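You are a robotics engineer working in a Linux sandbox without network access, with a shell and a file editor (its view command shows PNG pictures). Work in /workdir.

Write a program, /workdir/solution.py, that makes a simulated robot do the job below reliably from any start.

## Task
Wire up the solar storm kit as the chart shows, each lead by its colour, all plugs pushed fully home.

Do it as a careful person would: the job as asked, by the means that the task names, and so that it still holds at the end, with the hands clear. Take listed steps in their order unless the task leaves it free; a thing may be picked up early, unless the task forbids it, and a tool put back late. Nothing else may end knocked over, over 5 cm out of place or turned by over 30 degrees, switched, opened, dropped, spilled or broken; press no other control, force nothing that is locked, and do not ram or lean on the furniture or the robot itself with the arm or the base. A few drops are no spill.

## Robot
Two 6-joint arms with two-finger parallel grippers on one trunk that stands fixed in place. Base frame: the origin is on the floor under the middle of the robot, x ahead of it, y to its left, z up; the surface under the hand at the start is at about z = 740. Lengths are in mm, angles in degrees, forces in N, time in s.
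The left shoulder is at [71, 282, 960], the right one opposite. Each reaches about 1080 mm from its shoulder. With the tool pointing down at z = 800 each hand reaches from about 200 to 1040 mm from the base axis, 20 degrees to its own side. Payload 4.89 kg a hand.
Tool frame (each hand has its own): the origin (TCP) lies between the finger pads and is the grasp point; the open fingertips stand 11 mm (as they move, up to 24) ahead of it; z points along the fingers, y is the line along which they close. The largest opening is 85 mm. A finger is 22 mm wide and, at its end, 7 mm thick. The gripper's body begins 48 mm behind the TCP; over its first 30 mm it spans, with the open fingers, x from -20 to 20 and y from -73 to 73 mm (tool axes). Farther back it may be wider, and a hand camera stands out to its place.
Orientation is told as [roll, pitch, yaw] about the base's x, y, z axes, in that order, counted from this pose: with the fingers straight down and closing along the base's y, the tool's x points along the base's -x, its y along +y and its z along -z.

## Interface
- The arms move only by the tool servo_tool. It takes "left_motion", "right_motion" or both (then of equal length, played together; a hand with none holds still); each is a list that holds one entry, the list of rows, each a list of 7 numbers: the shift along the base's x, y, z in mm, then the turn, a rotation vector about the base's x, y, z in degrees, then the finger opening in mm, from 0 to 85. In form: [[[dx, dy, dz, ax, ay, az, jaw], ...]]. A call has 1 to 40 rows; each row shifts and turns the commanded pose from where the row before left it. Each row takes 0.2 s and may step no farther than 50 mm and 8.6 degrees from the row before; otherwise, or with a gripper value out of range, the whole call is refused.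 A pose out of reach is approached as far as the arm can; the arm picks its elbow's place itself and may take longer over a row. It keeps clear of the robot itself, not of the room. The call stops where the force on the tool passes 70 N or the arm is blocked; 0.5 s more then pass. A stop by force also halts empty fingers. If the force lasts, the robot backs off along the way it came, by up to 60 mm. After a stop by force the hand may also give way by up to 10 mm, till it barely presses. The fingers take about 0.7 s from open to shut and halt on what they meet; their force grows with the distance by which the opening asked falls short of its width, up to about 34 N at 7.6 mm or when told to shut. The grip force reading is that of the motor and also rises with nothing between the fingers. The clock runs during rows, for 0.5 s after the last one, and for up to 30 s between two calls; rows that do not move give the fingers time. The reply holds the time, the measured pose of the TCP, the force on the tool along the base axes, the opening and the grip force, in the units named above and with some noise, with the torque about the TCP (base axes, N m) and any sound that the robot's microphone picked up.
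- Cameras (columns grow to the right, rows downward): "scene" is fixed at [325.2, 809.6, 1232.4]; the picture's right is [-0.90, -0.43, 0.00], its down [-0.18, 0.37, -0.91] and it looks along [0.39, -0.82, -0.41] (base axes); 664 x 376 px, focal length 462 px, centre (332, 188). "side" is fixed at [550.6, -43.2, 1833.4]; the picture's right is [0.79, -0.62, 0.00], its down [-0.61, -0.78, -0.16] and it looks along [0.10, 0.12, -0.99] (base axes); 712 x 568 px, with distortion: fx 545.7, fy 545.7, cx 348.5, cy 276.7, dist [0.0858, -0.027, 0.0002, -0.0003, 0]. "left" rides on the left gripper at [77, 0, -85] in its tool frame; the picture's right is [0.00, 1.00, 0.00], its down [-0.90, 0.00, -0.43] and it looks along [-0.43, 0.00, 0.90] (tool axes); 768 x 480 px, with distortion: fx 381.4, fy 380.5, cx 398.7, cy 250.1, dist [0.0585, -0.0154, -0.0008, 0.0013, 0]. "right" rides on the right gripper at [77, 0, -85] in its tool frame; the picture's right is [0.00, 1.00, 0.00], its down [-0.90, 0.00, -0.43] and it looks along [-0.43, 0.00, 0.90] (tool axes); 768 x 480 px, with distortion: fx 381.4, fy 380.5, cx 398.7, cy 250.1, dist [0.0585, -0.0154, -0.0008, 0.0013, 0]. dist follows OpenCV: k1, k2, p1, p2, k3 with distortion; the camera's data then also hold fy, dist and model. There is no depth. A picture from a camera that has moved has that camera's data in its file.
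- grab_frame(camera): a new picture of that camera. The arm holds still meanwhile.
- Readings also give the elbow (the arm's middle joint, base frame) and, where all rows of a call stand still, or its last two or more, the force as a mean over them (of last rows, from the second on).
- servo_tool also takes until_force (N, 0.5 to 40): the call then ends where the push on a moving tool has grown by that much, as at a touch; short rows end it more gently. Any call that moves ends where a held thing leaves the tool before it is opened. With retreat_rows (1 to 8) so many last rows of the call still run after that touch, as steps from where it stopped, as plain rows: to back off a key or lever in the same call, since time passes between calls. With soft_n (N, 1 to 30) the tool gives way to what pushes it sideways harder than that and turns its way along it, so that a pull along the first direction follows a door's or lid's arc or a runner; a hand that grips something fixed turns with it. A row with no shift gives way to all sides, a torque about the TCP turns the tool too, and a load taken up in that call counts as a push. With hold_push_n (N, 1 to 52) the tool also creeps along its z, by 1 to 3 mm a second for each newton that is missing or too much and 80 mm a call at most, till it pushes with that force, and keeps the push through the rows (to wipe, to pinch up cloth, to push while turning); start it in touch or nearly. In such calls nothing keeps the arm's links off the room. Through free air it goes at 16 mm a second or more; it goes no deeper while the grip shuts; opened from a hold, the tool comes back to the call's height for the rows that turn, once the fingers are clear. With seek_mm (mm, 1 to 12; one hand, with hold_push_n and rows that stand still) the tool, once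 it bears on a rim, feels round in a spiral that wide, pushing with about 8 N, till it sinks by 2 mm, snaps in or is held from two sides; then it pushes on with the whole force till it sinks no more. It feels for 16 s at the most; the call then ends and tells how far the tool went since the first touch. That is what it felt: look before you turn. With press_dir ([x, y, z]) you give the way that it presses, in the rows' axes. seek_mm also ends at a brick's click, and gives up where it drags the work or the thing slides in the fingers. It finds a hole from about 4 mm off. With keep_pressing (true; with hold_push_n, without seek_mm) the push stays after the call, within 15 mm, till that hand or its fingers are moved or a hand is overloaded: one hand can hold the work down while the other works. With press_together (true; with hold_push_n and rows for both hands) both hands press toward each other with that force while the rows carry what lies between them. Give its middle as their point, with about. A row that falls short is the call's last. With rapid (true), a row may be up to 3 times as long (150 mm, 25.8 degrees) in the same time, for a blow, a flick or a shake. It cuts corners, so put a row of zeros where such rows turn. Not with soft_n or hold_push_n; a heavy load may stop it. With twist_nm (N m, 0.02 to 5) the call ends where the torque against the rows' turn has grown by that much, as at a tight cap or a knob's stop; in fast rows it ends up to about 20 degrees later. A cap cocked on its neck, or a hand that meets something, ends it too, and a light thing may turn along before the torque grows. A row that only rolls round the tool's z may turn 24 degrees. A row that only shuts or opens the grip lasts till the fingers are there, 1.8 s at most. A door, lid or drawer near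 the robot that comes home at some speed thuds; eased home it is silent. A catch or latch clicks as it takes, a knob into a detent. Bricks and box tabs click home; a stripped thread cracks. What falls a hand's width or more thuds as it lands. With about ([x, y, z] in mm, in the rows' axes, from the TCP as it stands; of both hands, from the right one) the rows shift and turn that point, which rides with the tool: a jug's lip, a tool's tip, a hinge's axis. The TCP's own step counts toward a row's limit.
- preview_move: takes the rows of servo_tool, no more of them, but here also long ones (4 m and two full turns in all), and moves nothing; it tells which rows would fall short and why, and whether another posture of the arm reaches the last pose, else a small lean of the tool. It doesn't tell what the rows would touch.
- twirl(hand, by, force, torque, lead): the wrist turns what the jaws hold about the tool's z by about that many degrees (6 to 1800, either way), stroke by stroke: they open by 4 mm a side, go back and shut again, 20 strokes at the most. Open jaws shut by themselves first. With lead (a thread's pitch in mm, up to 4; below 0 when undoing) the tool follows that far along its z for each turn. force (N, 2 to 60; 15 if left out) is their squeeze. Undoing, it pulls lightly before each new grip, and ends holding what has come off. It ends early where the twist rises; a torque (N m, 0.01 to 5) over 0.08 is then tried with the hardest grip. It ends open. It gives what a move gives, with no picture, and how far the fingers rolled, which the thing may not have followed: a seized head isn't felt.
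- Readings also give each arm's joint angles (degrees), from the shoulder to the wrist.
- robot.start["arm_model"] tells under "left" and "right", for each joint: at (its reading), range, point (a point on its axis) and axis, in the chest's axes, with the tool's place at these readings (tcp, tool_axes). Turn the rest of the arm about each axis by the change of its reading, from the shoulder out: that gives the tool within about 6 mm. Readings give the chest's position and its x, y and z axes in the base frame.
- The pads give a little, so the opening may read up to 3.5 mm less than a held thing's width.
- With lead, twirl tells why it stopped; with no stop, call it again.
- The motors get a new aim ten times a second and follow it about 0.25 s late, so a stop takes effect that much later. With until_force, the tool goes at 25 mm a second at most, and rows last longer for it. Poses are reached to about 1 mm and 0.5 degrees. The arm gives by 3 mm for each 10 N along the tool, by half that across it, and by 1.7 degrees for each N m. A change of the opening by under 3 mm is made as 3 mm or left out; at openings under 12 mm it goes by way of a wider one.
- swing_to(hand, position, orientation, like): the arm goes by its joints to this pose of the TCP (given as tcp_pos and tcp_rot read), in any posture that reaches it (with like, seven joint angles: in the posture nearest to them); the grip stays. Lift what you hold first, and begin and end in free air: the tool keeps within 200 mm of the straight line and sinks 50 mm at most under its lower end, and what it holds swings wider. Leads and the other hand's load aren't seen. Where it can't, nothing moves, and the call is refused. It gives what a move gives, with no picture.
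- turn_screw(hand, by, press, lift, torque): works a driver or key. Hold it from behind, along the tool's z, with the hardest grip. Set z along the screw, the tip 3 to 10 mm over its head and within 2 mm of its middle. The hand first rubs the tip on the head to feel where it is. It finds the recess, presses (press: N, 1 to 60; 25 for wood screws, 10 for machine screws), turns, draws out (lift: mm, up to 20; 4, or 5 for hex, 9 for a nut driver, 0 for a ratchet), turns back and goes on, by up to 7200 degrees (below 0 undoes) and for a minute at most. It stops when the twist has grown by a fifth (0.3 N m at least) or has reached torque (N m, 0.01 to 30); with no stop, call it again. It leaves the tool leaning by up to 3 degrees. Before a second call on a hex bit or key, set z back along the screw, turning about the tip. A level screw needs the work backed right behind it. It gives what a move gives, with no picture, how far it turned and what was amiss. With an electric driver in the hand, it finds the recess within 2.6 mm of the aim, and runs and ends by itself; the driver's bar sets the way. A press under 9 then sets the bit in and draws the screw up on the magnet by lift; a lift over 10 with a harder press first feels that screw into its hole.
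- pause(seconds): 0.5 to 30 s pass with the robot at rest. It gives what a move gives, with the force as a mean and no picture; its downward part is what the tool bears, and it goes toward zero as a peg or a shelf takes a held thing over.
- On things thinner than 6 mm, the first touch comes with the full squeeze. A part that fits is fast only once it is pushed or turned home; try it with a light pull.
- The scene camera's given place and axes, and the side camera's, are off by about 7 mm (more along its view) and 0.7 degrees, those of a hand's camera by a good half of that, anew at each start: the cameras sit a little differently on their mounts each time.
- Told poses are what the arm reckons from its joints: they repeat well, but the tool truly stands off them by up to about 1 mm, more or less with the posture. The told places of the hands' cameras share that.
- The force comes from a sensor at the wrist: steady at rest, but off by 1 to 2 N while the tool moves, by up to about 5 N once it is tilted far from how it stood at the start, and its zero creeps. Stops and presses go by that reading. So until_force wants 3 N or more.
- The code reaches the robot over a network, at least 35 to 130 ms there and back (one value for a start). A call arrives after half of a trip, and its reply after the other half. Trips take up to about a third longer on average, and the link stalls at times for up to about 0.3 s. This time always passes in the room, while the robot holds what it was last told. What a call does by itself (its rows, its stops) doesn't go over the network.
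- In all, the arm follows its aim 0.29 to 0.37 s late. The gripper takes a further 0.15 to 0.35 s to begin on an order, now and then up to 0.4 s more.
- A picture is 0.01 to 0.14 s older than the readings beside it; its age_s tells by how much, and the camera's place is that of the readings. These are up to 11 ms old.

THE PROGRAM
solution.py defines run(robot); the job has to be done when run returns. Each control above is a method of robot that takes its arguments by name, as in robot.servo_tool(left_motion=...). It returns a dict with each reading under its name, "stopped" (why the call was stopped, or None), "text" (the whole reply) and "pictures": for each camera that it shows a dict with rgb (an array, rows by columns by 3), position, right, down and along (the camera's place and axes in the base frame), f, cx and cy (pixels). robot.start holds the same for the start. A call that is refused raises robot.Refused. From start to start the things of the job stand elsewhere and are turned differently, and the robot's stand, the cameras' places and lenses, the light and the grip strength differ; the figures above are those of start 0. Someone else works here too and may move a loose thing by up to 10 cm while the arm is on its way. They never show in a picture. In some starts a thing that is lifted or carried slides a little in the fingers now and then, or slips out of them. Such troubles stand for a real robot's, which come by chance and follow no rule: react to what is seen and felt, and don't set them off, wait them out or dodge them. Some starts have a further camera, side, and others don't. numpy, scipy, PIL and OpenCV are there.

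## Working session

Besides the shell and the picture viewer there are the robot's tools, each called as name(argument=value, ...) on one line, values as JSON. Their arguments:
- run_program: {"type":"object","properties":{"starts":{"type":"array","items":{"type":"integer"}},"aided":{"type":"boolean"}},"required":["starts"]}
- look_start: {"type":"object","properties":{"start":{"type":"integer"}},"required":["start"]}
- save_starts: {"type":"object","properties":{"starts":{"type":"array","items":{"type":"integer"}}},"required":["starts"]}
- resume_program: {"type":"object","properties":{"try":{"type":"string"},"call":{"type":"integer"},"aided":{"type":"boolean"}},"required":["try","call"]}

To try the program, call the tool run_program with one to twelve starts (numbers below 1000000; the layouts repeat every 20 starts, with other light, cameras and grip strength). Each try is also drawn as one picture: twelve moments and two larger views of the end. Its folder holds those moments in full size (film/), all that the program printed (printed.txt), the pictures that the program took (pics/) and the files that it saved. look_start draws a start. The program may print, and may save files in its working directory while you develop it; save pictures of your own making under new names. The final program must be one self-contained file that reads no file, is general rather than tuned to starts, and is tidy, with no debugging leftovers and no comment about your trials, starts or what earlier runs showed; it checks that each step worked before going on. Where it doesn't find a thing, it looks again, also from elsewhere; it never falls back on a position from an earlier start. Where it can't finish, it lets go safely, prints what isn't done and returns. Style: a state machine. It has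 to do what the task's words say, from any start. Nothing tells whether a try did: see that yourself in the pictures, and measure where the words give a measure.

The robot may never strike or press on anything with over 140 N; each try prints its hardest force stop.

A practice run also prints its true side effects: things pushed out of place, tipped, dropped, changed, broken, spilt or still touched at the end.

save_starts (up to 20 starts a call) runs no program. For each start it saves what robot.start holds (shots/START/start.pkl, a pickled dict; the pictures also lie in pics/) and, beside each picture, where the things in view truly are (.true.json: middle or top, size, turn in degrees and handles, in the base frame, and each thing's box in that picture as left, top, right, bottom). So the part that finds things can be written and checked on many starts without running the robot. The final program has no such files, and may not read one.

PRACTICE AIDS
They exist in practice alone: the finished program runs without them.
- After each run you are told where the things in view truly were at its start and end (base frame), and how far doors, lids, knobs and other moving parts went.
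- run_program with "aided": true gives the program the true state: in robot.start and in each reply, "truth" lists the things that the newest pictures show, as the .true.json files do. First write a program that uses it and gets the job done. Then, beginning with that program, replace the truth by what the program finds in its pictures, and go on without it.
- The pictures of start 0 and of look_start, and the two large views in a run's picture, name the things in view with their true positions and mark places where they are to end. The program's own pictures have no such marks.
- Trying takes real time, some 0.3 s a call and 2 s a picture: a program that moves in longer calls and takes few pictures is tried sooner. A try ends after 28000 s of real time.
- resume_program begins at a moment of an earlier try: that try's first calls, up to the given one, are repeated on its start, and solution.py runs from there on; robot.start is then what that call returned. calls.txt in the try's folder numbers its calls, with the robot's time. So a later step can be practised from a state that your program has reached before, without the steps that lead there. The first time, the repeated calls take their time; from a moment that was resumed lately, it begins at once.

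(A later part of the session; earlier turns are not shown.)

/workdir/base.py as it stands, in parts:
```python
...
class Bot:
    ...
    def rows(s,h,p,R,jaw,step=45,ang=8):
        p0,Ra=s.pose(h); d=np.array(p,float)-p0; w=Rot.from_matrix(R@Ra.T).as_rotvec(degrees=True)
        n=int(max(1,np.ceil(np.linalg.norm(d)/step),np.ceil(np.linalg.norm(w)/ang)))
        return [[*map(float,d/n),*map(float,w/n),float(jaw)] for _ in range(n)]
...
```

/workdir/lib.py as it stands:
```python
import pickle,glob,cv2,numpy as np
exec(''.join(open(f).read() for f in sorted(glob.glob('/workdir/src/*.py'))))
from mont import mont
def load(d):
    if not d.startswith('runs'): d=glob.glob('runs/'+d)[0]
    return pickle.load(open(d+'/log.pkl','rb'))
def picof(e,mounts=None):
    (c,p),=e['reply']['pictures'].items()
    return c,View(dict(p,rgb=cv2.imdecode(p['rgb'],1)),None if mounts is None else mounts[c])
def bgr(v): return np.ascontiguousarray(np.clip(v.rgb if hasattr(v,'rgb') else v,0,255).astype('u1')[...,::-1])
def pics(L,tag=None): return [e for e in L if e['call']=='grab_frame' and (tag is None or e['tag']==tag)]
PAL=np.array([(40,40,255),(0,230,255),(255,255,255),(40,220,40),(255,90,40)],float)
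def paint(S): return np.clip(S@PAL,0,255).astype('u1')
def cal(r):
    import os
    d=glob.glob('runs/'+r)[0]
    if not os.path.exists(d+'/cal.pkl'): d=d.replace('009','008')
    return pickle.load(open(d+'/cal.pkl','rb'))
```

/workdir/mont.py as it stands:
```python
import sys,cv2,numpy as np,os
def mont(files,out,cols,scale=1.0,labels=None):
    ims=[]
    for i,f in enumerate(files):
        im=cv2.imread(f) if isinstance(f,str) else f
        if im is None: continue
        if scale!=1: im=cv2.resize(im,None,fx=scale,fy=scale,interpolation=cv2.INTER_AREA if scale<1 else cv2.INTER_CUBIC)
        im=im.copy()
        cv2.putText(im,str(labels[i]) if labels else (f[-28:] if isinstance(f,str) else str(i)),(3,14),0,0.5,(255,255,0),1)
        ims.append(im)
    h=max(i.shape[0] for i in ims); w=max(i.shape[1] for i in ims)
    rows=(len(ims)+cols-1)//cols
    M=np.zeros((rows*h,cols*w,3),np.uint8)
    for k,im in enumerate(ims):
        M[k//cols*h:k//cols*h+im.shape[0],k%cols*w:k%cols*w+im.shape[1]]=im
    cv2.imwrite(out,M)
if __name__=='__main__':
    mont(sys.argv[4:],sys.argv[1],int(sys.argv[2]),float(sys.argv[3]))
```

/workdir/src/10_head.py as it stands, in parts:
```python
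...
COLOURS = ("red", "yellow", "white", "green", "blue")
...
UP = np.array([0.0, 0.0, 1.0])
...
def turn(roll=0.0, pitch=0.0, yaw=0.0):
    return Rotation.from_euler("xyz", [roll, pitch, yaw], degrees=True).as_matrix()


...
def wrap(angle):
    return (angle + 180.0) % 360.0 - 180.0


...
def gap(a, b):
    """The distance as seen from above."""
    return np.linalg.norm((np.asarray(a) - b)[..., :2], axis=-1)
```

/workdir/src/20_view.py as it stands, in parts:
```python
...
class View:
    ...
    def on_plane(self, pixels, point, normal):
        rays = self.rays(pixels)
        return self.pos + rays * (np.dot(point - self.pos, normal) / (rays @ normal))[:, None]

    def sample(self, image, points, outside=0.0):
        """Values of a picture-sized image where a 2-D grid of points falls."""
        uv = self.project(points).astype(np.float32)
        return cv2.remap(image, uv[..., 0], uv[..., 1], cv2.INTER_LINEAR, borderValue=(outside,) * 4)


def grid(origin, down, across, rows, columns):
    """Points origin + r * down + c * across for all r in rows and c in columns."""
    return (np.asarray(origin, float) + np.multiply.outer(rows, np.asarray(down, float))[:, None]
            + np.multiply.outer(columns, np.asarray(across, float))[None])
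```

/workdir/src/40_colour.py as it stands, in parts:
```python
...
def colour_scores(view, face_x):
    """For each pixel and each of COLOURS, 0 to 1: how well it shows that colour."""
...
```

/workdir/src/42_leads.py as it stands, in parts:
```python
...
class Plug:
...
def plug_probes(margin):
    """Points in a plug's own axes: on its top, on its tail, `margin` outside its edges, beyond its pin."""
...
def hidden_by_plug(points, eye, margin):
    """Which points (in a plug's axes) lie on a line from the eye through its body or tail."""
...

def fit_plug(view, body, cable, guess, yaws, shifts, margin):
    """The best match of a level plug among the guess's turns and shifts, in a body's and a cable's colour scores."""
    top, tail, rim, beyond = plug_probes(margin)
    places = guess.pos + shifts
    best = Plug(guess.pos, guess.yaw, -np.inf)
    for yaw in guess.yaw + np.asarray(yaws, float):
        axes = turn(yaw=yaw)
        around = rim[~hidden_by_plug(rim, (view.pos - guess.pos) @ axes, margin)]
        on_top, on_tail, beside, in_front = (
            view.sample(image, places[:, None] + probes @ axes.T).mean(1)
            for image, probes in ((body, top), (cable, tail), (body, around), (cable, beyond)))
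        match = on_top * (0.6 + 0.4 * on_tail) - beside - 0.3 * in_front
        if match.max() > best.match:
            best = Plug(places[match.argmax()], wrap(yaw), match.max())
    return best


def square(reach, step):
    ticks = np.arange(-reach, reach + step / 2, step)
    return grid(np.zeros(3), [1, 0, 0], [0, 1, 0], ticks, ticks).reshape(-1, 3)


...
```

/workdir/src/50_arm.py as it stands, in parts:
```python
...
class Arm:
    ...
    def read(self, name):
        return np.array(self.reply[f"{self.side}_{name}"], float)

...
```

View /workdir/v/a.png

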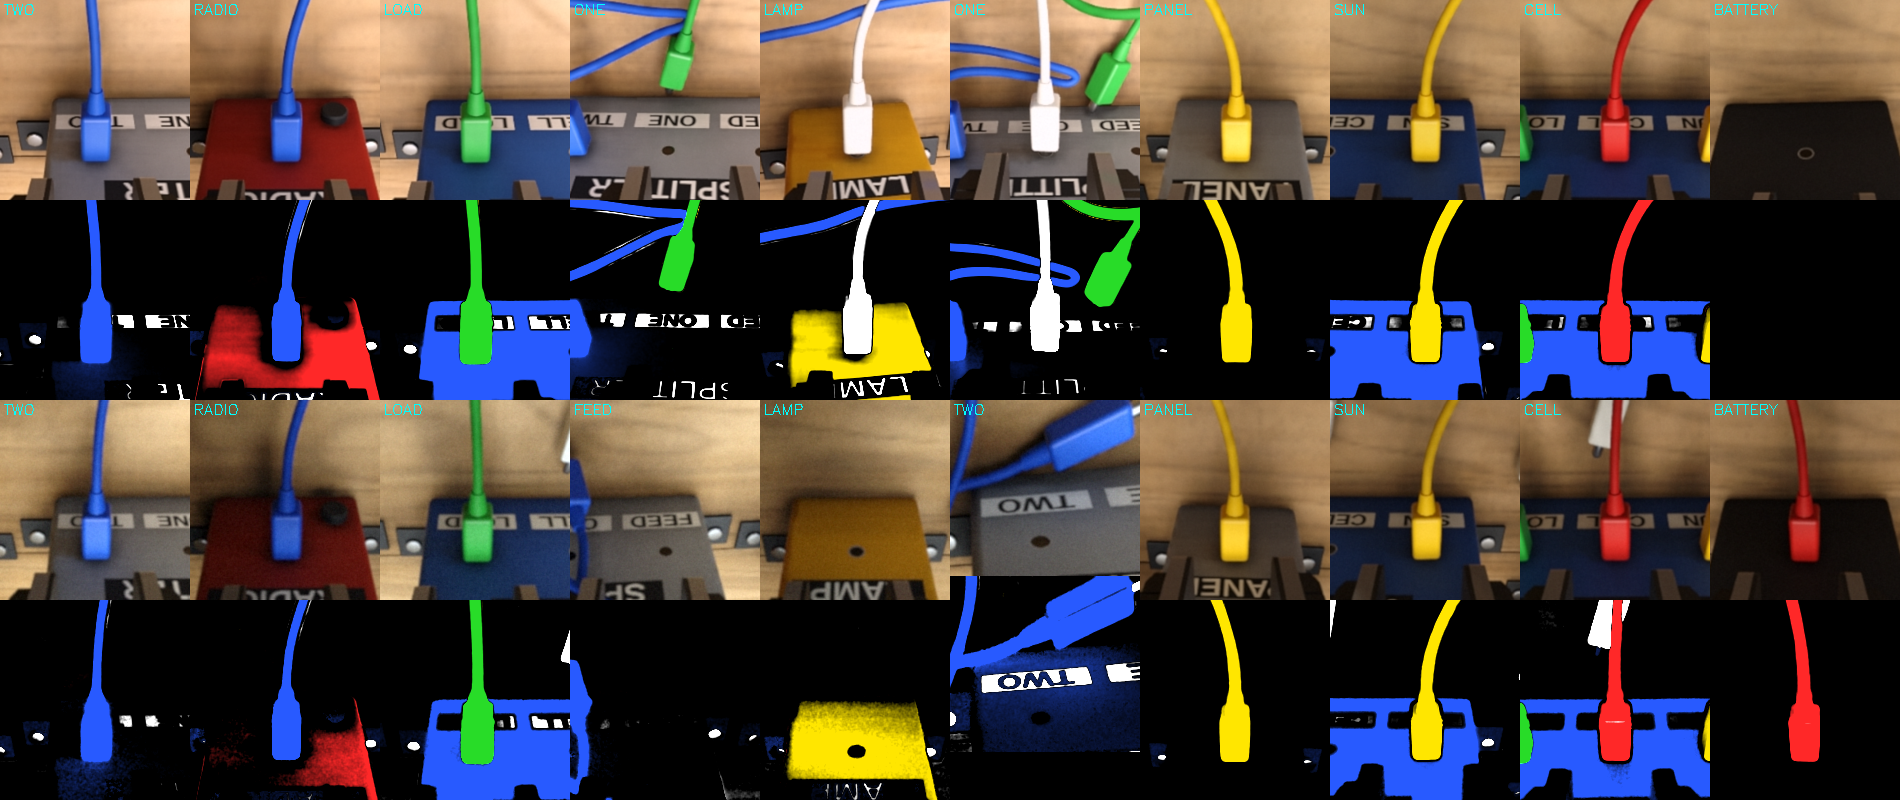

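```bash
cd /workdir && python - <<'E'
from lib import *
np.set_printoptions(precision=1,suppress=True,linewidth=200)
H=[]
for r in ('008_start0','008_start4','008_start15','008_start16'):
    L=load(r); so,m=cal(r)[:2]; row=[]
    for e in pics(L):
        if not e['tag'].startswith(('seated','hover')): continue
        col=e['tag'].split()[1]
        v=picof(e,m)[1]; S=colour_scores(v,so[3,0]); sc=np.ascontiguousarray(S[...,COLOURS.index(col)])
        T=[t for t in e['reply']['truth'] if t['name']==col+' plug']
        if e['tag'].startswith('seated'):
            k=np.abs(so[:,1]-v.pos[1]).argmin()
            g=Plug(so[k]-[14,0,0],0.)
            sh=grid(np.zeros(3),[1,0,0],[0,1,0],np.arange(-10,3.1,.5),np.arange(-1.5,1.6,.5)).reshape(-1,3)
            p=fit_plug(v,sc,sc,g,[0],sh,1.0)
            line=v.sample(sc,grid(so[k]+[0,0,6.5],[0,1,0],[1,0,0],np.arange(-3,3.1),np.arange(-20,8,.25))).mean(0)
            t=min(T,key=lambda t:np.linalg.norm(t['centre']-g.pos)) if T else None
            row.append('%s m%.2f dx%.1f edge%.1f true%s'%(col[0],p.match,(p.pos-g.pos)[0],-20+line.sum()*.25,None if t is None else round(t['centre'][0]-g.pos[0],1)))
        elif T:
            c=v.on_plane([v.centre+[0,20]],746.5*UP,UP)[0]
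            t=min(T,key=lambda t:gap(t['centre'],c))
            if gap(t['centre'],c)>45: continue
            body=np.clip(sc+S[...,2]*(col=='yellow'),0,1)
            g=Plug(np.array([t['centre'][0]+4,t['centre'][1]-3,746.5]),t['yaw']+90+6)
            p=fit_plug(v,body,sc,g,np.arange(-20,21,5),square(14,2),3.0); p=fit_plug(v,body,sc,p,np.arange(-5,5.1,1),square(2.5,.5),1.0)
            H.append([*((p.pos-t['centre'])@turn(yaw=p.yaw))[:2],wrap(p.yaw-t['yaw']-90),p.match*10,t['centre'][2]-746.5,t['tilt']])
    print(r,' | '.join(row))
H=np.array(H); print(H.T)
E
```

```text
008_start0 b m0.83 dx0.5 edge3.2 true1.5 | b m1.00 dx-1.5 edge-0.5 true1.4 | g m0.99 dx-0.5 edge0.8 true1.7 | g m0.00 dx1.5 edge-20.0 true-11.6 | w m1.00 dx-6.0 edge-5.0 true-2.5 | w m1.00 dx-6.5 edge-6.3 true-4.6 | y m1.00 dx0.5 edge0.4 true1.7 | y m1.00 dx-1.0 edge0.5 true1.9 | r m1.00 dx-0.5 edge0.9 true1.9 | r m0.00 dx-10.0 edge-20.0 true-152.2
008_start4 b m1.00 dx-2.0 edge-0.3 true-0.5 | b m0.71 dx0.0 edge4.5 true-0.2 | g m0.98 dx1.5 edge1.7 true-0.2 | g m0.98 dx1.0 edge1.5 true-0.4 | w m1.00 dx-1.5 edge-0.4 true-0.2 | w m1.00 dx-5.5 edge-6.0 true-5.4 | y m1.00 dx-2.0 edge-0.4 true0.3 | y m1.00 dx-0.5 edge0.1 true0.2 | r m0.04 dx-8.0 edge-19.5 true-6.2 | r m0.00 dx-5.5 edge-20.0 true-10.0
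008_start15 b m0.75 dx-1.0 edge3.7 true0.3 | b m1.00 dx-2.5 edge-1.5 true0.3 | g m0.97 dx1.5 edge1.3 true0.6 | g m0.00 dx-10.0 edge-20.0 true0.7 | w m0.00 dx-10.0 edge-20.0 true-28.5 | w m0.09 dx-7.5 edge-18.4 true-28.7 | y m1.00 dx0.0 edge0.1 true1.0 | y m1.00 dx-2.0 edge-0.4 true0.7 | r m1.00 dx-1.5 edge-0.6 true0.7 | r m1.00 dx-1.5 edge-0.0 true0.8
008_start16 b m0.68 dx-0.5 edge4.6 true-0.7 | b m1.00 dx-2.5 edge-0.7 true-1.0 | g m0.99 dx2.0 edge1.4 true-0.5 | g m0.99 dx1.0 edge1.1 true-0.5 | w m0.00 dx-10.0 edge-20.0 true15.2 | w m0.11 dx-3.0 edge-20.0 true14.9 | y m1.00 dx-1.5 edge0.2 true-0.2 | y m1.00 dx-1.5 edge-0.1 true-0.3 | r m1.00 dx-1.0 edge0.0 true-0.3 | r m1.00 dx-2.0 edge-0.3 true-0.4
[[-3.2 -2.9 -3.6 -2.9 -2.5 -2.8 -2.3 -1.4 -0.1 -2.5 -1.5  0.2  0.4 -1.5  0.3 -1.4  1.2  0.8 -7.  -0.3 -2.2 -2.2 -3.  -2.5 -2.4 -1.1 -1.5 -2.1 -2.9 -0.5 -1.1 -2.  -1.3 -1.  -0.  -0.5 -1.1]
 [-0.1 -0.5  0.4  0.4 -0.2  1.6 -1.1 -2.3  1.   8.2 -0.5 -1.1 -1.1 -0.3 -1.1 -0.6 -1.  -1.2 -0.1 -0.6 -0.5  0.  -0.7 -0.  -0.8 -0.3 -2.1 -1.4 -0.1  0.  -0.1 -0.6  0.9  0.2  1.6  0.5 -0.1]
 [-3.  -2.   0.   2.  -2.   1.   0.   0.   0.   6.   0.  -2.   1.   0.   0.  -4.   1.   0.   4.  -1.  -2.  -2.  -2.  -2.  -2.  -2.  -3.   0.  -2.  -2.  -2.   2.  -1.  -2.   0.  -1.   0. ]
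 [10.  10.  10.   8.1 10.   8.5 10.  10.  10.   3.1 10.  10.  10.   9.3 10.   9.2 10.  10.   8.1 10.  10.  10.  10.  10.  10.  10.   9.1 10.   9.9 10.  10.   7.1 10.  10.  10.   8.7 10. ]
 [-0.5 -0.5 -0.5 -0.5 -0.5  2.5 -0.5 -0.5 -0.5  0.5 -0.5 -0.5 -0.5 -0.5 -0.5  1.5 -0.5 -0.5 -0.5 -0.5 -0.5 -0.5 -0.5 -0.5 -0.5  0.5  0.5 -0.5 -0.5 -0.5 -0.5 -0.5 -0.5 -0.5 -0.5 -0.5 -0.5]
 [90.  90.  90.  90.  90.  85.  90.  90.  90.  89.  90.  90.  90.  90.  90.  84.  90.  90.  90.  90.  90.  90.  90.  90.  90.  89.  89.  90.  90.  90.  90.  90.  90.  90.  90.  90.  90. ]]
```

```bash
cd /workdir && python - <<'E'
s=open('src/42_leads.py').read()
a=s.index('def fit_plug'); b=s.index('def square')
s=s[:a]+'''def fit_plug(view, body, cable, guess, yaws, shifts, margin):
    """The best match of a level plug among the guess's turns and shifts, in a body's and a cable's colour scores."""
    top, tail, rim, beyond = plug_probes(margin)
    places, yaws = guess.pos + shifts, guess.yaw + np.asarray(yaws, float)
    matches = []
    for yaw in yaws:
        axes = turn(yaw=yaw)
        around = rim[~hidden_by_plug(rim, (view.pos - guess.pos) @ axes, margin)]
        on_top, on_tail, beside, in_front = (
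            view.sample(image, places[:, None] + probes @ axes.T).mean(1)
            for image, probes in ((body, top), (cable, tail), (body, around), (cable, beyond)))
        matches.append(on_top * (0.5 + 0.5 * on_tail) - beside - 0.3 * in_front)
    matches = np.array(matches)
    turned, shifted = np.unravel_index(matches.argmax(), matches.shape)
    weights = np.clip(matches - matches.max() + 0.04, 0, None)
    weights *= np.outer(abs(yaws - yaws[turned]) < 10, gap(places, places[shifted]) < 5)
    weights /= weights.sum()
    return Plug(weights.sum(0) @ places, wrap(weights.sum(1) @ yaws), matches.max())


'''+s[b:]
open('src/42_leads.py','w').write(s)
E
cat > t4.py <<'E'
from lib import *
np.set_printoptions(precision=1,suppress=True,linewidth=200)
H=[]
for r in ('008_start0','008_start4','008_start15','008_start16'):
    L=load(r); so,m=cal(r)[:2]; row=[]
    for e in pics(L):
        if not e['tag'].startswith(('seated','hover')): continue
        col=e['tag'].split()[1]
        v=picof(e,m)[1]; S=colour_scores(v,so[3,0]); sc=np.ascontiguousarray(S[...,COLOURS.index(col)])
        T=[t for t in e['reply']['truth'] if t['name']==col+' plug']
        if e['tag'].startswith('seated'):
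            k=np.abs(so[:,1]-v.pos[1]).argmin()
            g=Plug(so[k]-[14,0,0],0.)
            sh=grid(np.zeros(3),[1,0,0],[0,1,0],np.arange(-10,4.1,.5),np.arange(-2,2.1,.5)).reshape(-1,3)
            p=fit_plug(v,sc,sc,g,[0],sh,1.0)
            t=min(T,key=lambda t:np.linalg.norm(t['centre']-g.pos)) if T else None
            if p.match>.3: row.append('%s %.2f %.1f/%s'%(col[0],p.match,(p.pos-g.pos)[0],None if t is None else round(t['centre'][0]-g.pos[0],1)))
        elif T:
            c=v.on_plane([v.centre+[0,20]],746.5*UP,UP)[0]
            t=min(T,key=lambda t:gap(t['centre'],c))
            if gap(t['centre'],c)>45: continue
            body=np.clip(sc+S[...,2]*(col=='yellow'),0,1)
            g=Plug(np.array([t['centre'][0]+4,t['centre'][1]-3,746.5]),t['yaw']+90+6)
            p=fit_plug(v,body,sc,g,np.arange(-20,21,5),square(14,2),3.0); p=fit_plug(v,body,sc,p,np.arange(-6,6.1,1.5),square(3,.5),1.0)
            H.append([*((p.pos-t['centre'])@turn(yaw=p.yaw))[:2],wrap(p.yaw-t['yaw']-90),p.match*10])
    print(r,' | '.join(row))
H=np.array(H); print(H.T)
E
python t4.py; python t3.py | tail -12
```

```text
008_start0 b 0.83 0.1/1.5 | b 1.00 -1.2/1.4 | g 0.99 0.3/1.7 | w 1.00 -5.4/-2.5 | w 1.00 -6.5/-4.6 | y 1.00 -0.1/1.7 | y 1.00 -0.1/1.9 | r 1.00 0.2/1.9
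008_start4 b 1.00 -1.2/-0.5 | b 0.71 0.4/-0.2 | g 0.98 1.1/-0.2 | g 0.98 0.8/-0.4 | w 1.00 -0.9/-0.2 | w 1.00 -6.2/-5.4 | y 1.00 -0.9/0.3 | y 1.00 -0.0/0.2
008_start15 b 0.75 -0.3/0.3 | b 1.00 -2.3/0.3 | g 0.97 1.0/0.6 | y 1.00 -0.3/1.0 | y 1.00 -1.1/0.7 | r 1.00 -1.4/0.7 | r 1.00 -0.6/0.8
008_start16 b 0.68 0.0/-0.7 | b 1.00 -1.5/-1.0 | g 0.99 0.9/-0.5 | g 0.99 0.4/-0.5 | y 1.00 -0.4/-0.2 | y 1.00 -0.8/-0.3 | r 1.00 -0.6/-0.3 | r 1.00 -0.8/-0.4
[[-2.6 -2.6 -3.  -2.3 -2.5 -2.8 -1.6 -0.5  0.  -1.5 -0.7 -0.2  0.8  0.4  0.3 -0.4  0.6  0.8 -6.2 -0.8 -2.2 -2.7 -3.2 -1.9 -2.3 -1.4 -1.3 -1.8 -2.7 -0.1 -0.4 -2.2 -0.7 -0.8 -0.  -0.1 -1.2]
 [ 0.2 -0.1  0.1 -0.2  0.1  1.7 -1.1 -2.3  0.9  8.  -0.4 -1.2 -1.2 -0.5 -0.9 -0.8 -1.1 -1.1 -0.6 -0.5 -0.3 -0.  -0.5  0.2 -0.3 -0.2 -1.6 -1.1  0.1  0.2 -0.  -0.4  1.1  0.2  1.5  0.5 -0.1]
 [-0.3  0.5  0.1  0.9 -0.1  0.9  0.1  0.3 -0.1  6.  -0.  -0.5  0.5  0.3 -0.2 -2.1  0.   0.1  2.6  0.2 -0.3 -0.1 -0.4  0.1  0.  -1.   0.1  0.2 -0.7 -0.1  0.1  0.7 -0.1  0.   0.5  0.5 -0.6]
 [10.  10.  10.   8.6 10.   8.5 10.  10.  10.   2.4 10.  10.  10.  10.  10.   9.1 10.  10.   8.2 10.  10.  10.  10.  10.  10.  10.   9.1 10.  10.  10.  10.   7.2 10.  10.  10.   8.3 10. ]]
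FALSE 009_start16 top apex yellow red 0.41 [609. 223.]
FALSE 009_start16 top apex yellow yellow 0.48 [242. 181.]
FALSE 009_start16 top apex yellow yellow 0.31 [751. 232.]
FALSE 009_start16 top apex yellow white 0.53 [201. 315.]
FALSE 009_start16 top apex yellow white 0.43 [174. 222.]
FALSE 009_start16 top apex yellow green 0.61 [198. 290.]
FALSE 009_start16 top apex yellow green 0.42 [ 19. 183.]
FALSE 009_start16 top white1 green 0.49 [323. 309.]
FALSE 009_start4 top white1 yellow 0.4 [579. 178.]
FALSE 009_start4 top apex blue yellow 0.41 [579. 178.]
0.2532498836517334 127 [-0.14661244  0.13132911 -0.05211494  0.95222053] [1.46745221 1.89333701 1.48800882 0.08878274] [5.78954544 6.98100608 8.         1.        ] [0.54073179 0.58065724 0.65664411 0.66077846 0.66168261 0.71837348
 0.75378013 0.76763022 0.7761609  0.81699836]
```

```bash
cd /workdir && python - <<'E'
from lib import *
ims=[];lab=[]
for r,tag in (('009_start16','top apex yellow'),('009_start16','top white1'),('009_start4','top white1')):
    L=load(r); so,m=cal(r)[:2]; e=pics(L,tag)[0]; v=picof(e,m)[1]
    S=colour_scores(v,so[3,0]); ims.append(np.vstack([bgr(v)[:350],paint(S)[:350]])); lab.append(r+tag)
mont(ims,'v/a.png',3,0.86,lab)
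E
```

```text
(no output)
```

View /workdir/v/a.png

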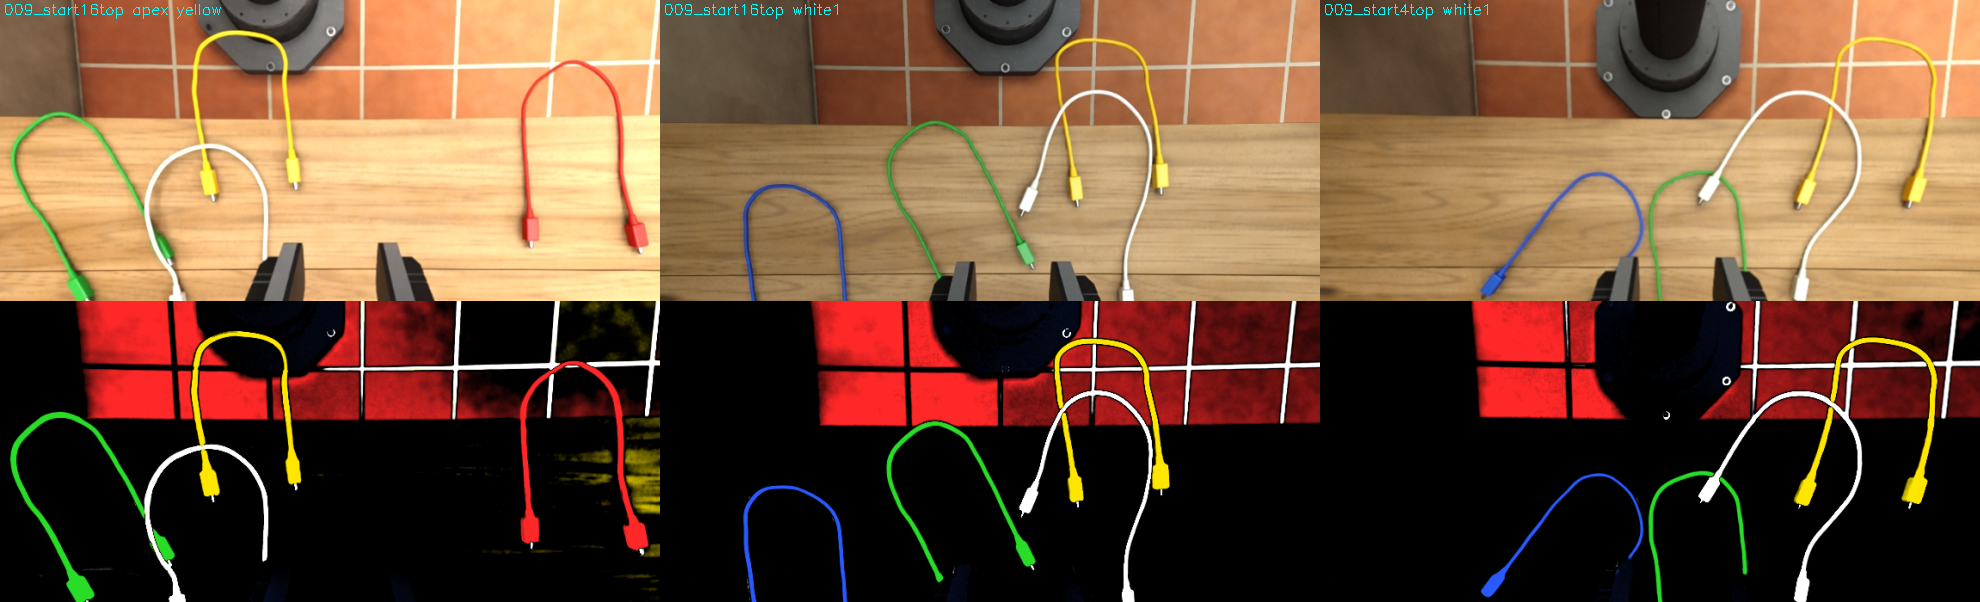

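```bash
cd /workdir && python - <<'E'
from lib import *
np.set_printoptions(precision=1,suppress=True,linewidth=200)
L=load('008_start4'); last={}; n=0
for s in('left','right'): last[s]=np.array(L[0]['reply'][s+'_tcp_pos'])
for e in L[1:]:
    if e['call']!='servo_tool': continue
    s='left' if 'left_motion' in e['args'] else 'right'; rows=np.array(e['args'][s+'_motion'][0],float); r=e['reply']
    p=np.array(r[s+'_tcp_pos']); d=rows[:,:3].sum(0)
    if e['tag'].split()[-1:] in(['blue'],['white']) and n<34 and not e['tag'].startswith(('nadir','lat')):
        n+=1; print(e['tag'][:9].ljust(9),len(rows),d,'err',p-last[s]-d,'F',np.array(r[s+'_contact_force']),r[s+'_opening'],round(r['clock'],1),{k:v for k,v in e['args'].items() if 'motion' not in k and k!='press_dir'},(r['stopped'] or '')[:25],[l for l in r['text'].splitlines() if l.startswith('heard')])
    last[s]=p
print([e['reply']['text'] for e in L if e['call']=='grab_frame'][3][:400])
print([e['reply']['stopped'] for e in L if e['call']=='servo_tool' and 'seek_mm' in e['args']][:3])
E
```

```text
hover blu 3 [-26.2 -67.9 -25. ] err [ 0.3 -0.1  0.2] F [-0.7  0.7  0.5] 28.1 44.6 {}  []
hover blu 9 [  0.   0. -45.] err [ 0.  -0.4 -0.7] F [-0.5  0.3  0.1] 28.1 47.2 {'until_force': 5}  []
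low blue  1 [0. 0. 0.] err [0. 0. 0.] F [-0.4 -0.1  0.3] 13.3 48.7 {}  []
held blue 11 [  16.4 -108.7   39.3] err [0.3 0.7 0.5] F [-1.1  0.4  0.4] 13.3 51.6 {}  []
push blue 3 [62.  0.  0.] err [-0.5  0.2  0.3] F [-1.   0.7  0.6] 13.3 53.0 {}  []
push blue 21 [21.  0.  0.] err [-7.3  0.4 -1. ] F [-23.4   0.9   3.5] 13.3 57.9 {'until_force': 24}  ['heard: snap']
push blue 1 [0. 0. 0.] err [-0.1  0.  -0.1] F [-0.8  0.9  0.4] 25.5 59.6 {}  []
seated bl 4 [-16.   0.  50.] err [ 7.4 -1.   0.9] F [-0.8  0.5 -0.2] 25.5 61.1 {}  []
hover blu 3 [ -5.1  72.6 -25. ] err [-0.8  0.2 -0.1] F [-1.2  0.8  1. ] 28.9 66.6 {}  []
hover blu 9 [  0.   0. -45.] err [ 0.5 -0.1  0. ] F [-0.6  0.6  0.8] 28.9 69.1 {'until_force': 5}  []
low blue  1 [0. 0. 0.] err [0. 0. 0.] F [-0.7  0.9  0.7] 13.3 70.6 {}  []
held blue 9 [-45.4  60.7  39.5] err [-0.5 -0.4 -0.1] F [-0.4  0.8  0.4] 13.3 73.2 {}  []
push blue 3 [62.  0.  0.] err [ 0.4 -0.4  0.1] F [-1.2  0.7  0.2] 13.3 74.5 {}  []
push blue 21 [21.  0.  0.] err [-7.9  1.3 -0.7] F [-3.7  3.6 -0.2] 12.7 79.6 {'until_force': 24} stopped in row 21 (right  ['heard: snap']
push blue 1 [0. 0. 0.] err [0. 0. 0.] F [-1.1  0.8  0.6] 26.0 81.3 {}  []
seated bl 4 [-16.   0.  50.] err [ 0.2 -0.8  0.7] F [-1.3  0.6  0.3] 26.0 82.8 {}  []
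top blue  9 [ -90.  -116.9  170.8] err [ 0.1 -0.2  0.8] F [ 0.6  0.2 -0.2] 25.5 85.4 {}  []
hover whi 3 [  7.5  72.4 -25. ] err [-0.6  0.5 -0.7] F [-1.5  0.6  0.3] 28.9 136.9 {}  []
hover whi 9 [  0.   0. -45.] err [ 0.7 -0.1  0.4] F [-0.8  0.9  0.7] 28.9 139.4 {'until_force': 5}  []
low white 1 [0. 0. 0.] err [-0.1  0.   0.1] F [-1.2  0.8  0.9] 12.7 140.8 {}  []
held whit 14 [ -32.  -233.    39.4] err [ 0.1 -0.2  0.8] F [-1.1  0.6  0.9] 12.7 144.2 {}  []
push whit 3 [62.  0.  0.] err [-0.1  0.5 -0.9] F [-1.8  0.7  0.5] 12.7 145.6 {}  []
push whit 21 [21.  0.  0.] err [-7.7  0.1 -0.8] F [-3.6  0.7  0.4] 12.7 150.7 {'until_force': 24} stopped in row 21 (right  ['heard: snap']
push whit 1 [0. 0. 0.] err [ 0.7 -0.8  1.3] F [-1.3  0.5  0.5] 25.5 152.0 {}  []
seated wh 4 [-16.   0.  50.] err [0.2 0.4 0.1] F [-1.   1.3  0.3] 25.5 153.5 {}  []
hover whi 3 [-60.4  40.7 -25. ] err [-0.  -0.4  0.2] F [-0.7  0.5  0.6] 28.9 160.8 {}  []
hover whi 9 [  0.   0. -45.] err [ 0.6  0.1 -0.3] F [-0.5  1.1  0.5] 28.9 163.4 {'until_force': 5}  []
low white 1 [0. 0. 0.] err [0. 0. 0.] F [-0.7  1.4  0.8] 13.3 164.9 {}  []
held whit 16 [  32.4 -170.3   37.9] err [-1.4  0.4  0.1] F [-1.2  0.7  0.4] 13.3 168.8 {}  []
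push whit 3 [62.  0.  0.] err [ 0.3 -0.3  0.1] F [-1.1  0.7  0.7] 13.3 170.2 {}  []
push whit 21 [21.  0.  0.] err [-12.5   0.7   0.8] F [-2.5  0.3  0.7] 13.3 174.5 {'until_force': 24} stopped in row 19 (right  []
push whit 5 [0. 0. 0.] err [ 3.8 -0.6  3.9] F [-2.8 -0.5 -0.5] 12.7 189.9 {'hold_push_n': 26, 'seek_mm': 4} stopped in row 5 (right h []
push whit 1 [0. 0. 0.] err [-0.1  0.   0. ] F [-0.6  0.4  0.3] 26.0 191.4 {}  []
seated wh 4 [-16.   0.  50.] err [0.4 0.2 0.2] F [-0.5  0.5 -0.3] 26.0 192.9 {}  []
taken
['stopped in row 5 (right hand): it sank and bears again, or is held from two sides; the commanded pose is now the measured one', 'stopped in row 5 (left hand): it sank and bears again, or is held from two sides; the commanded pose is now the measured one', None]
```

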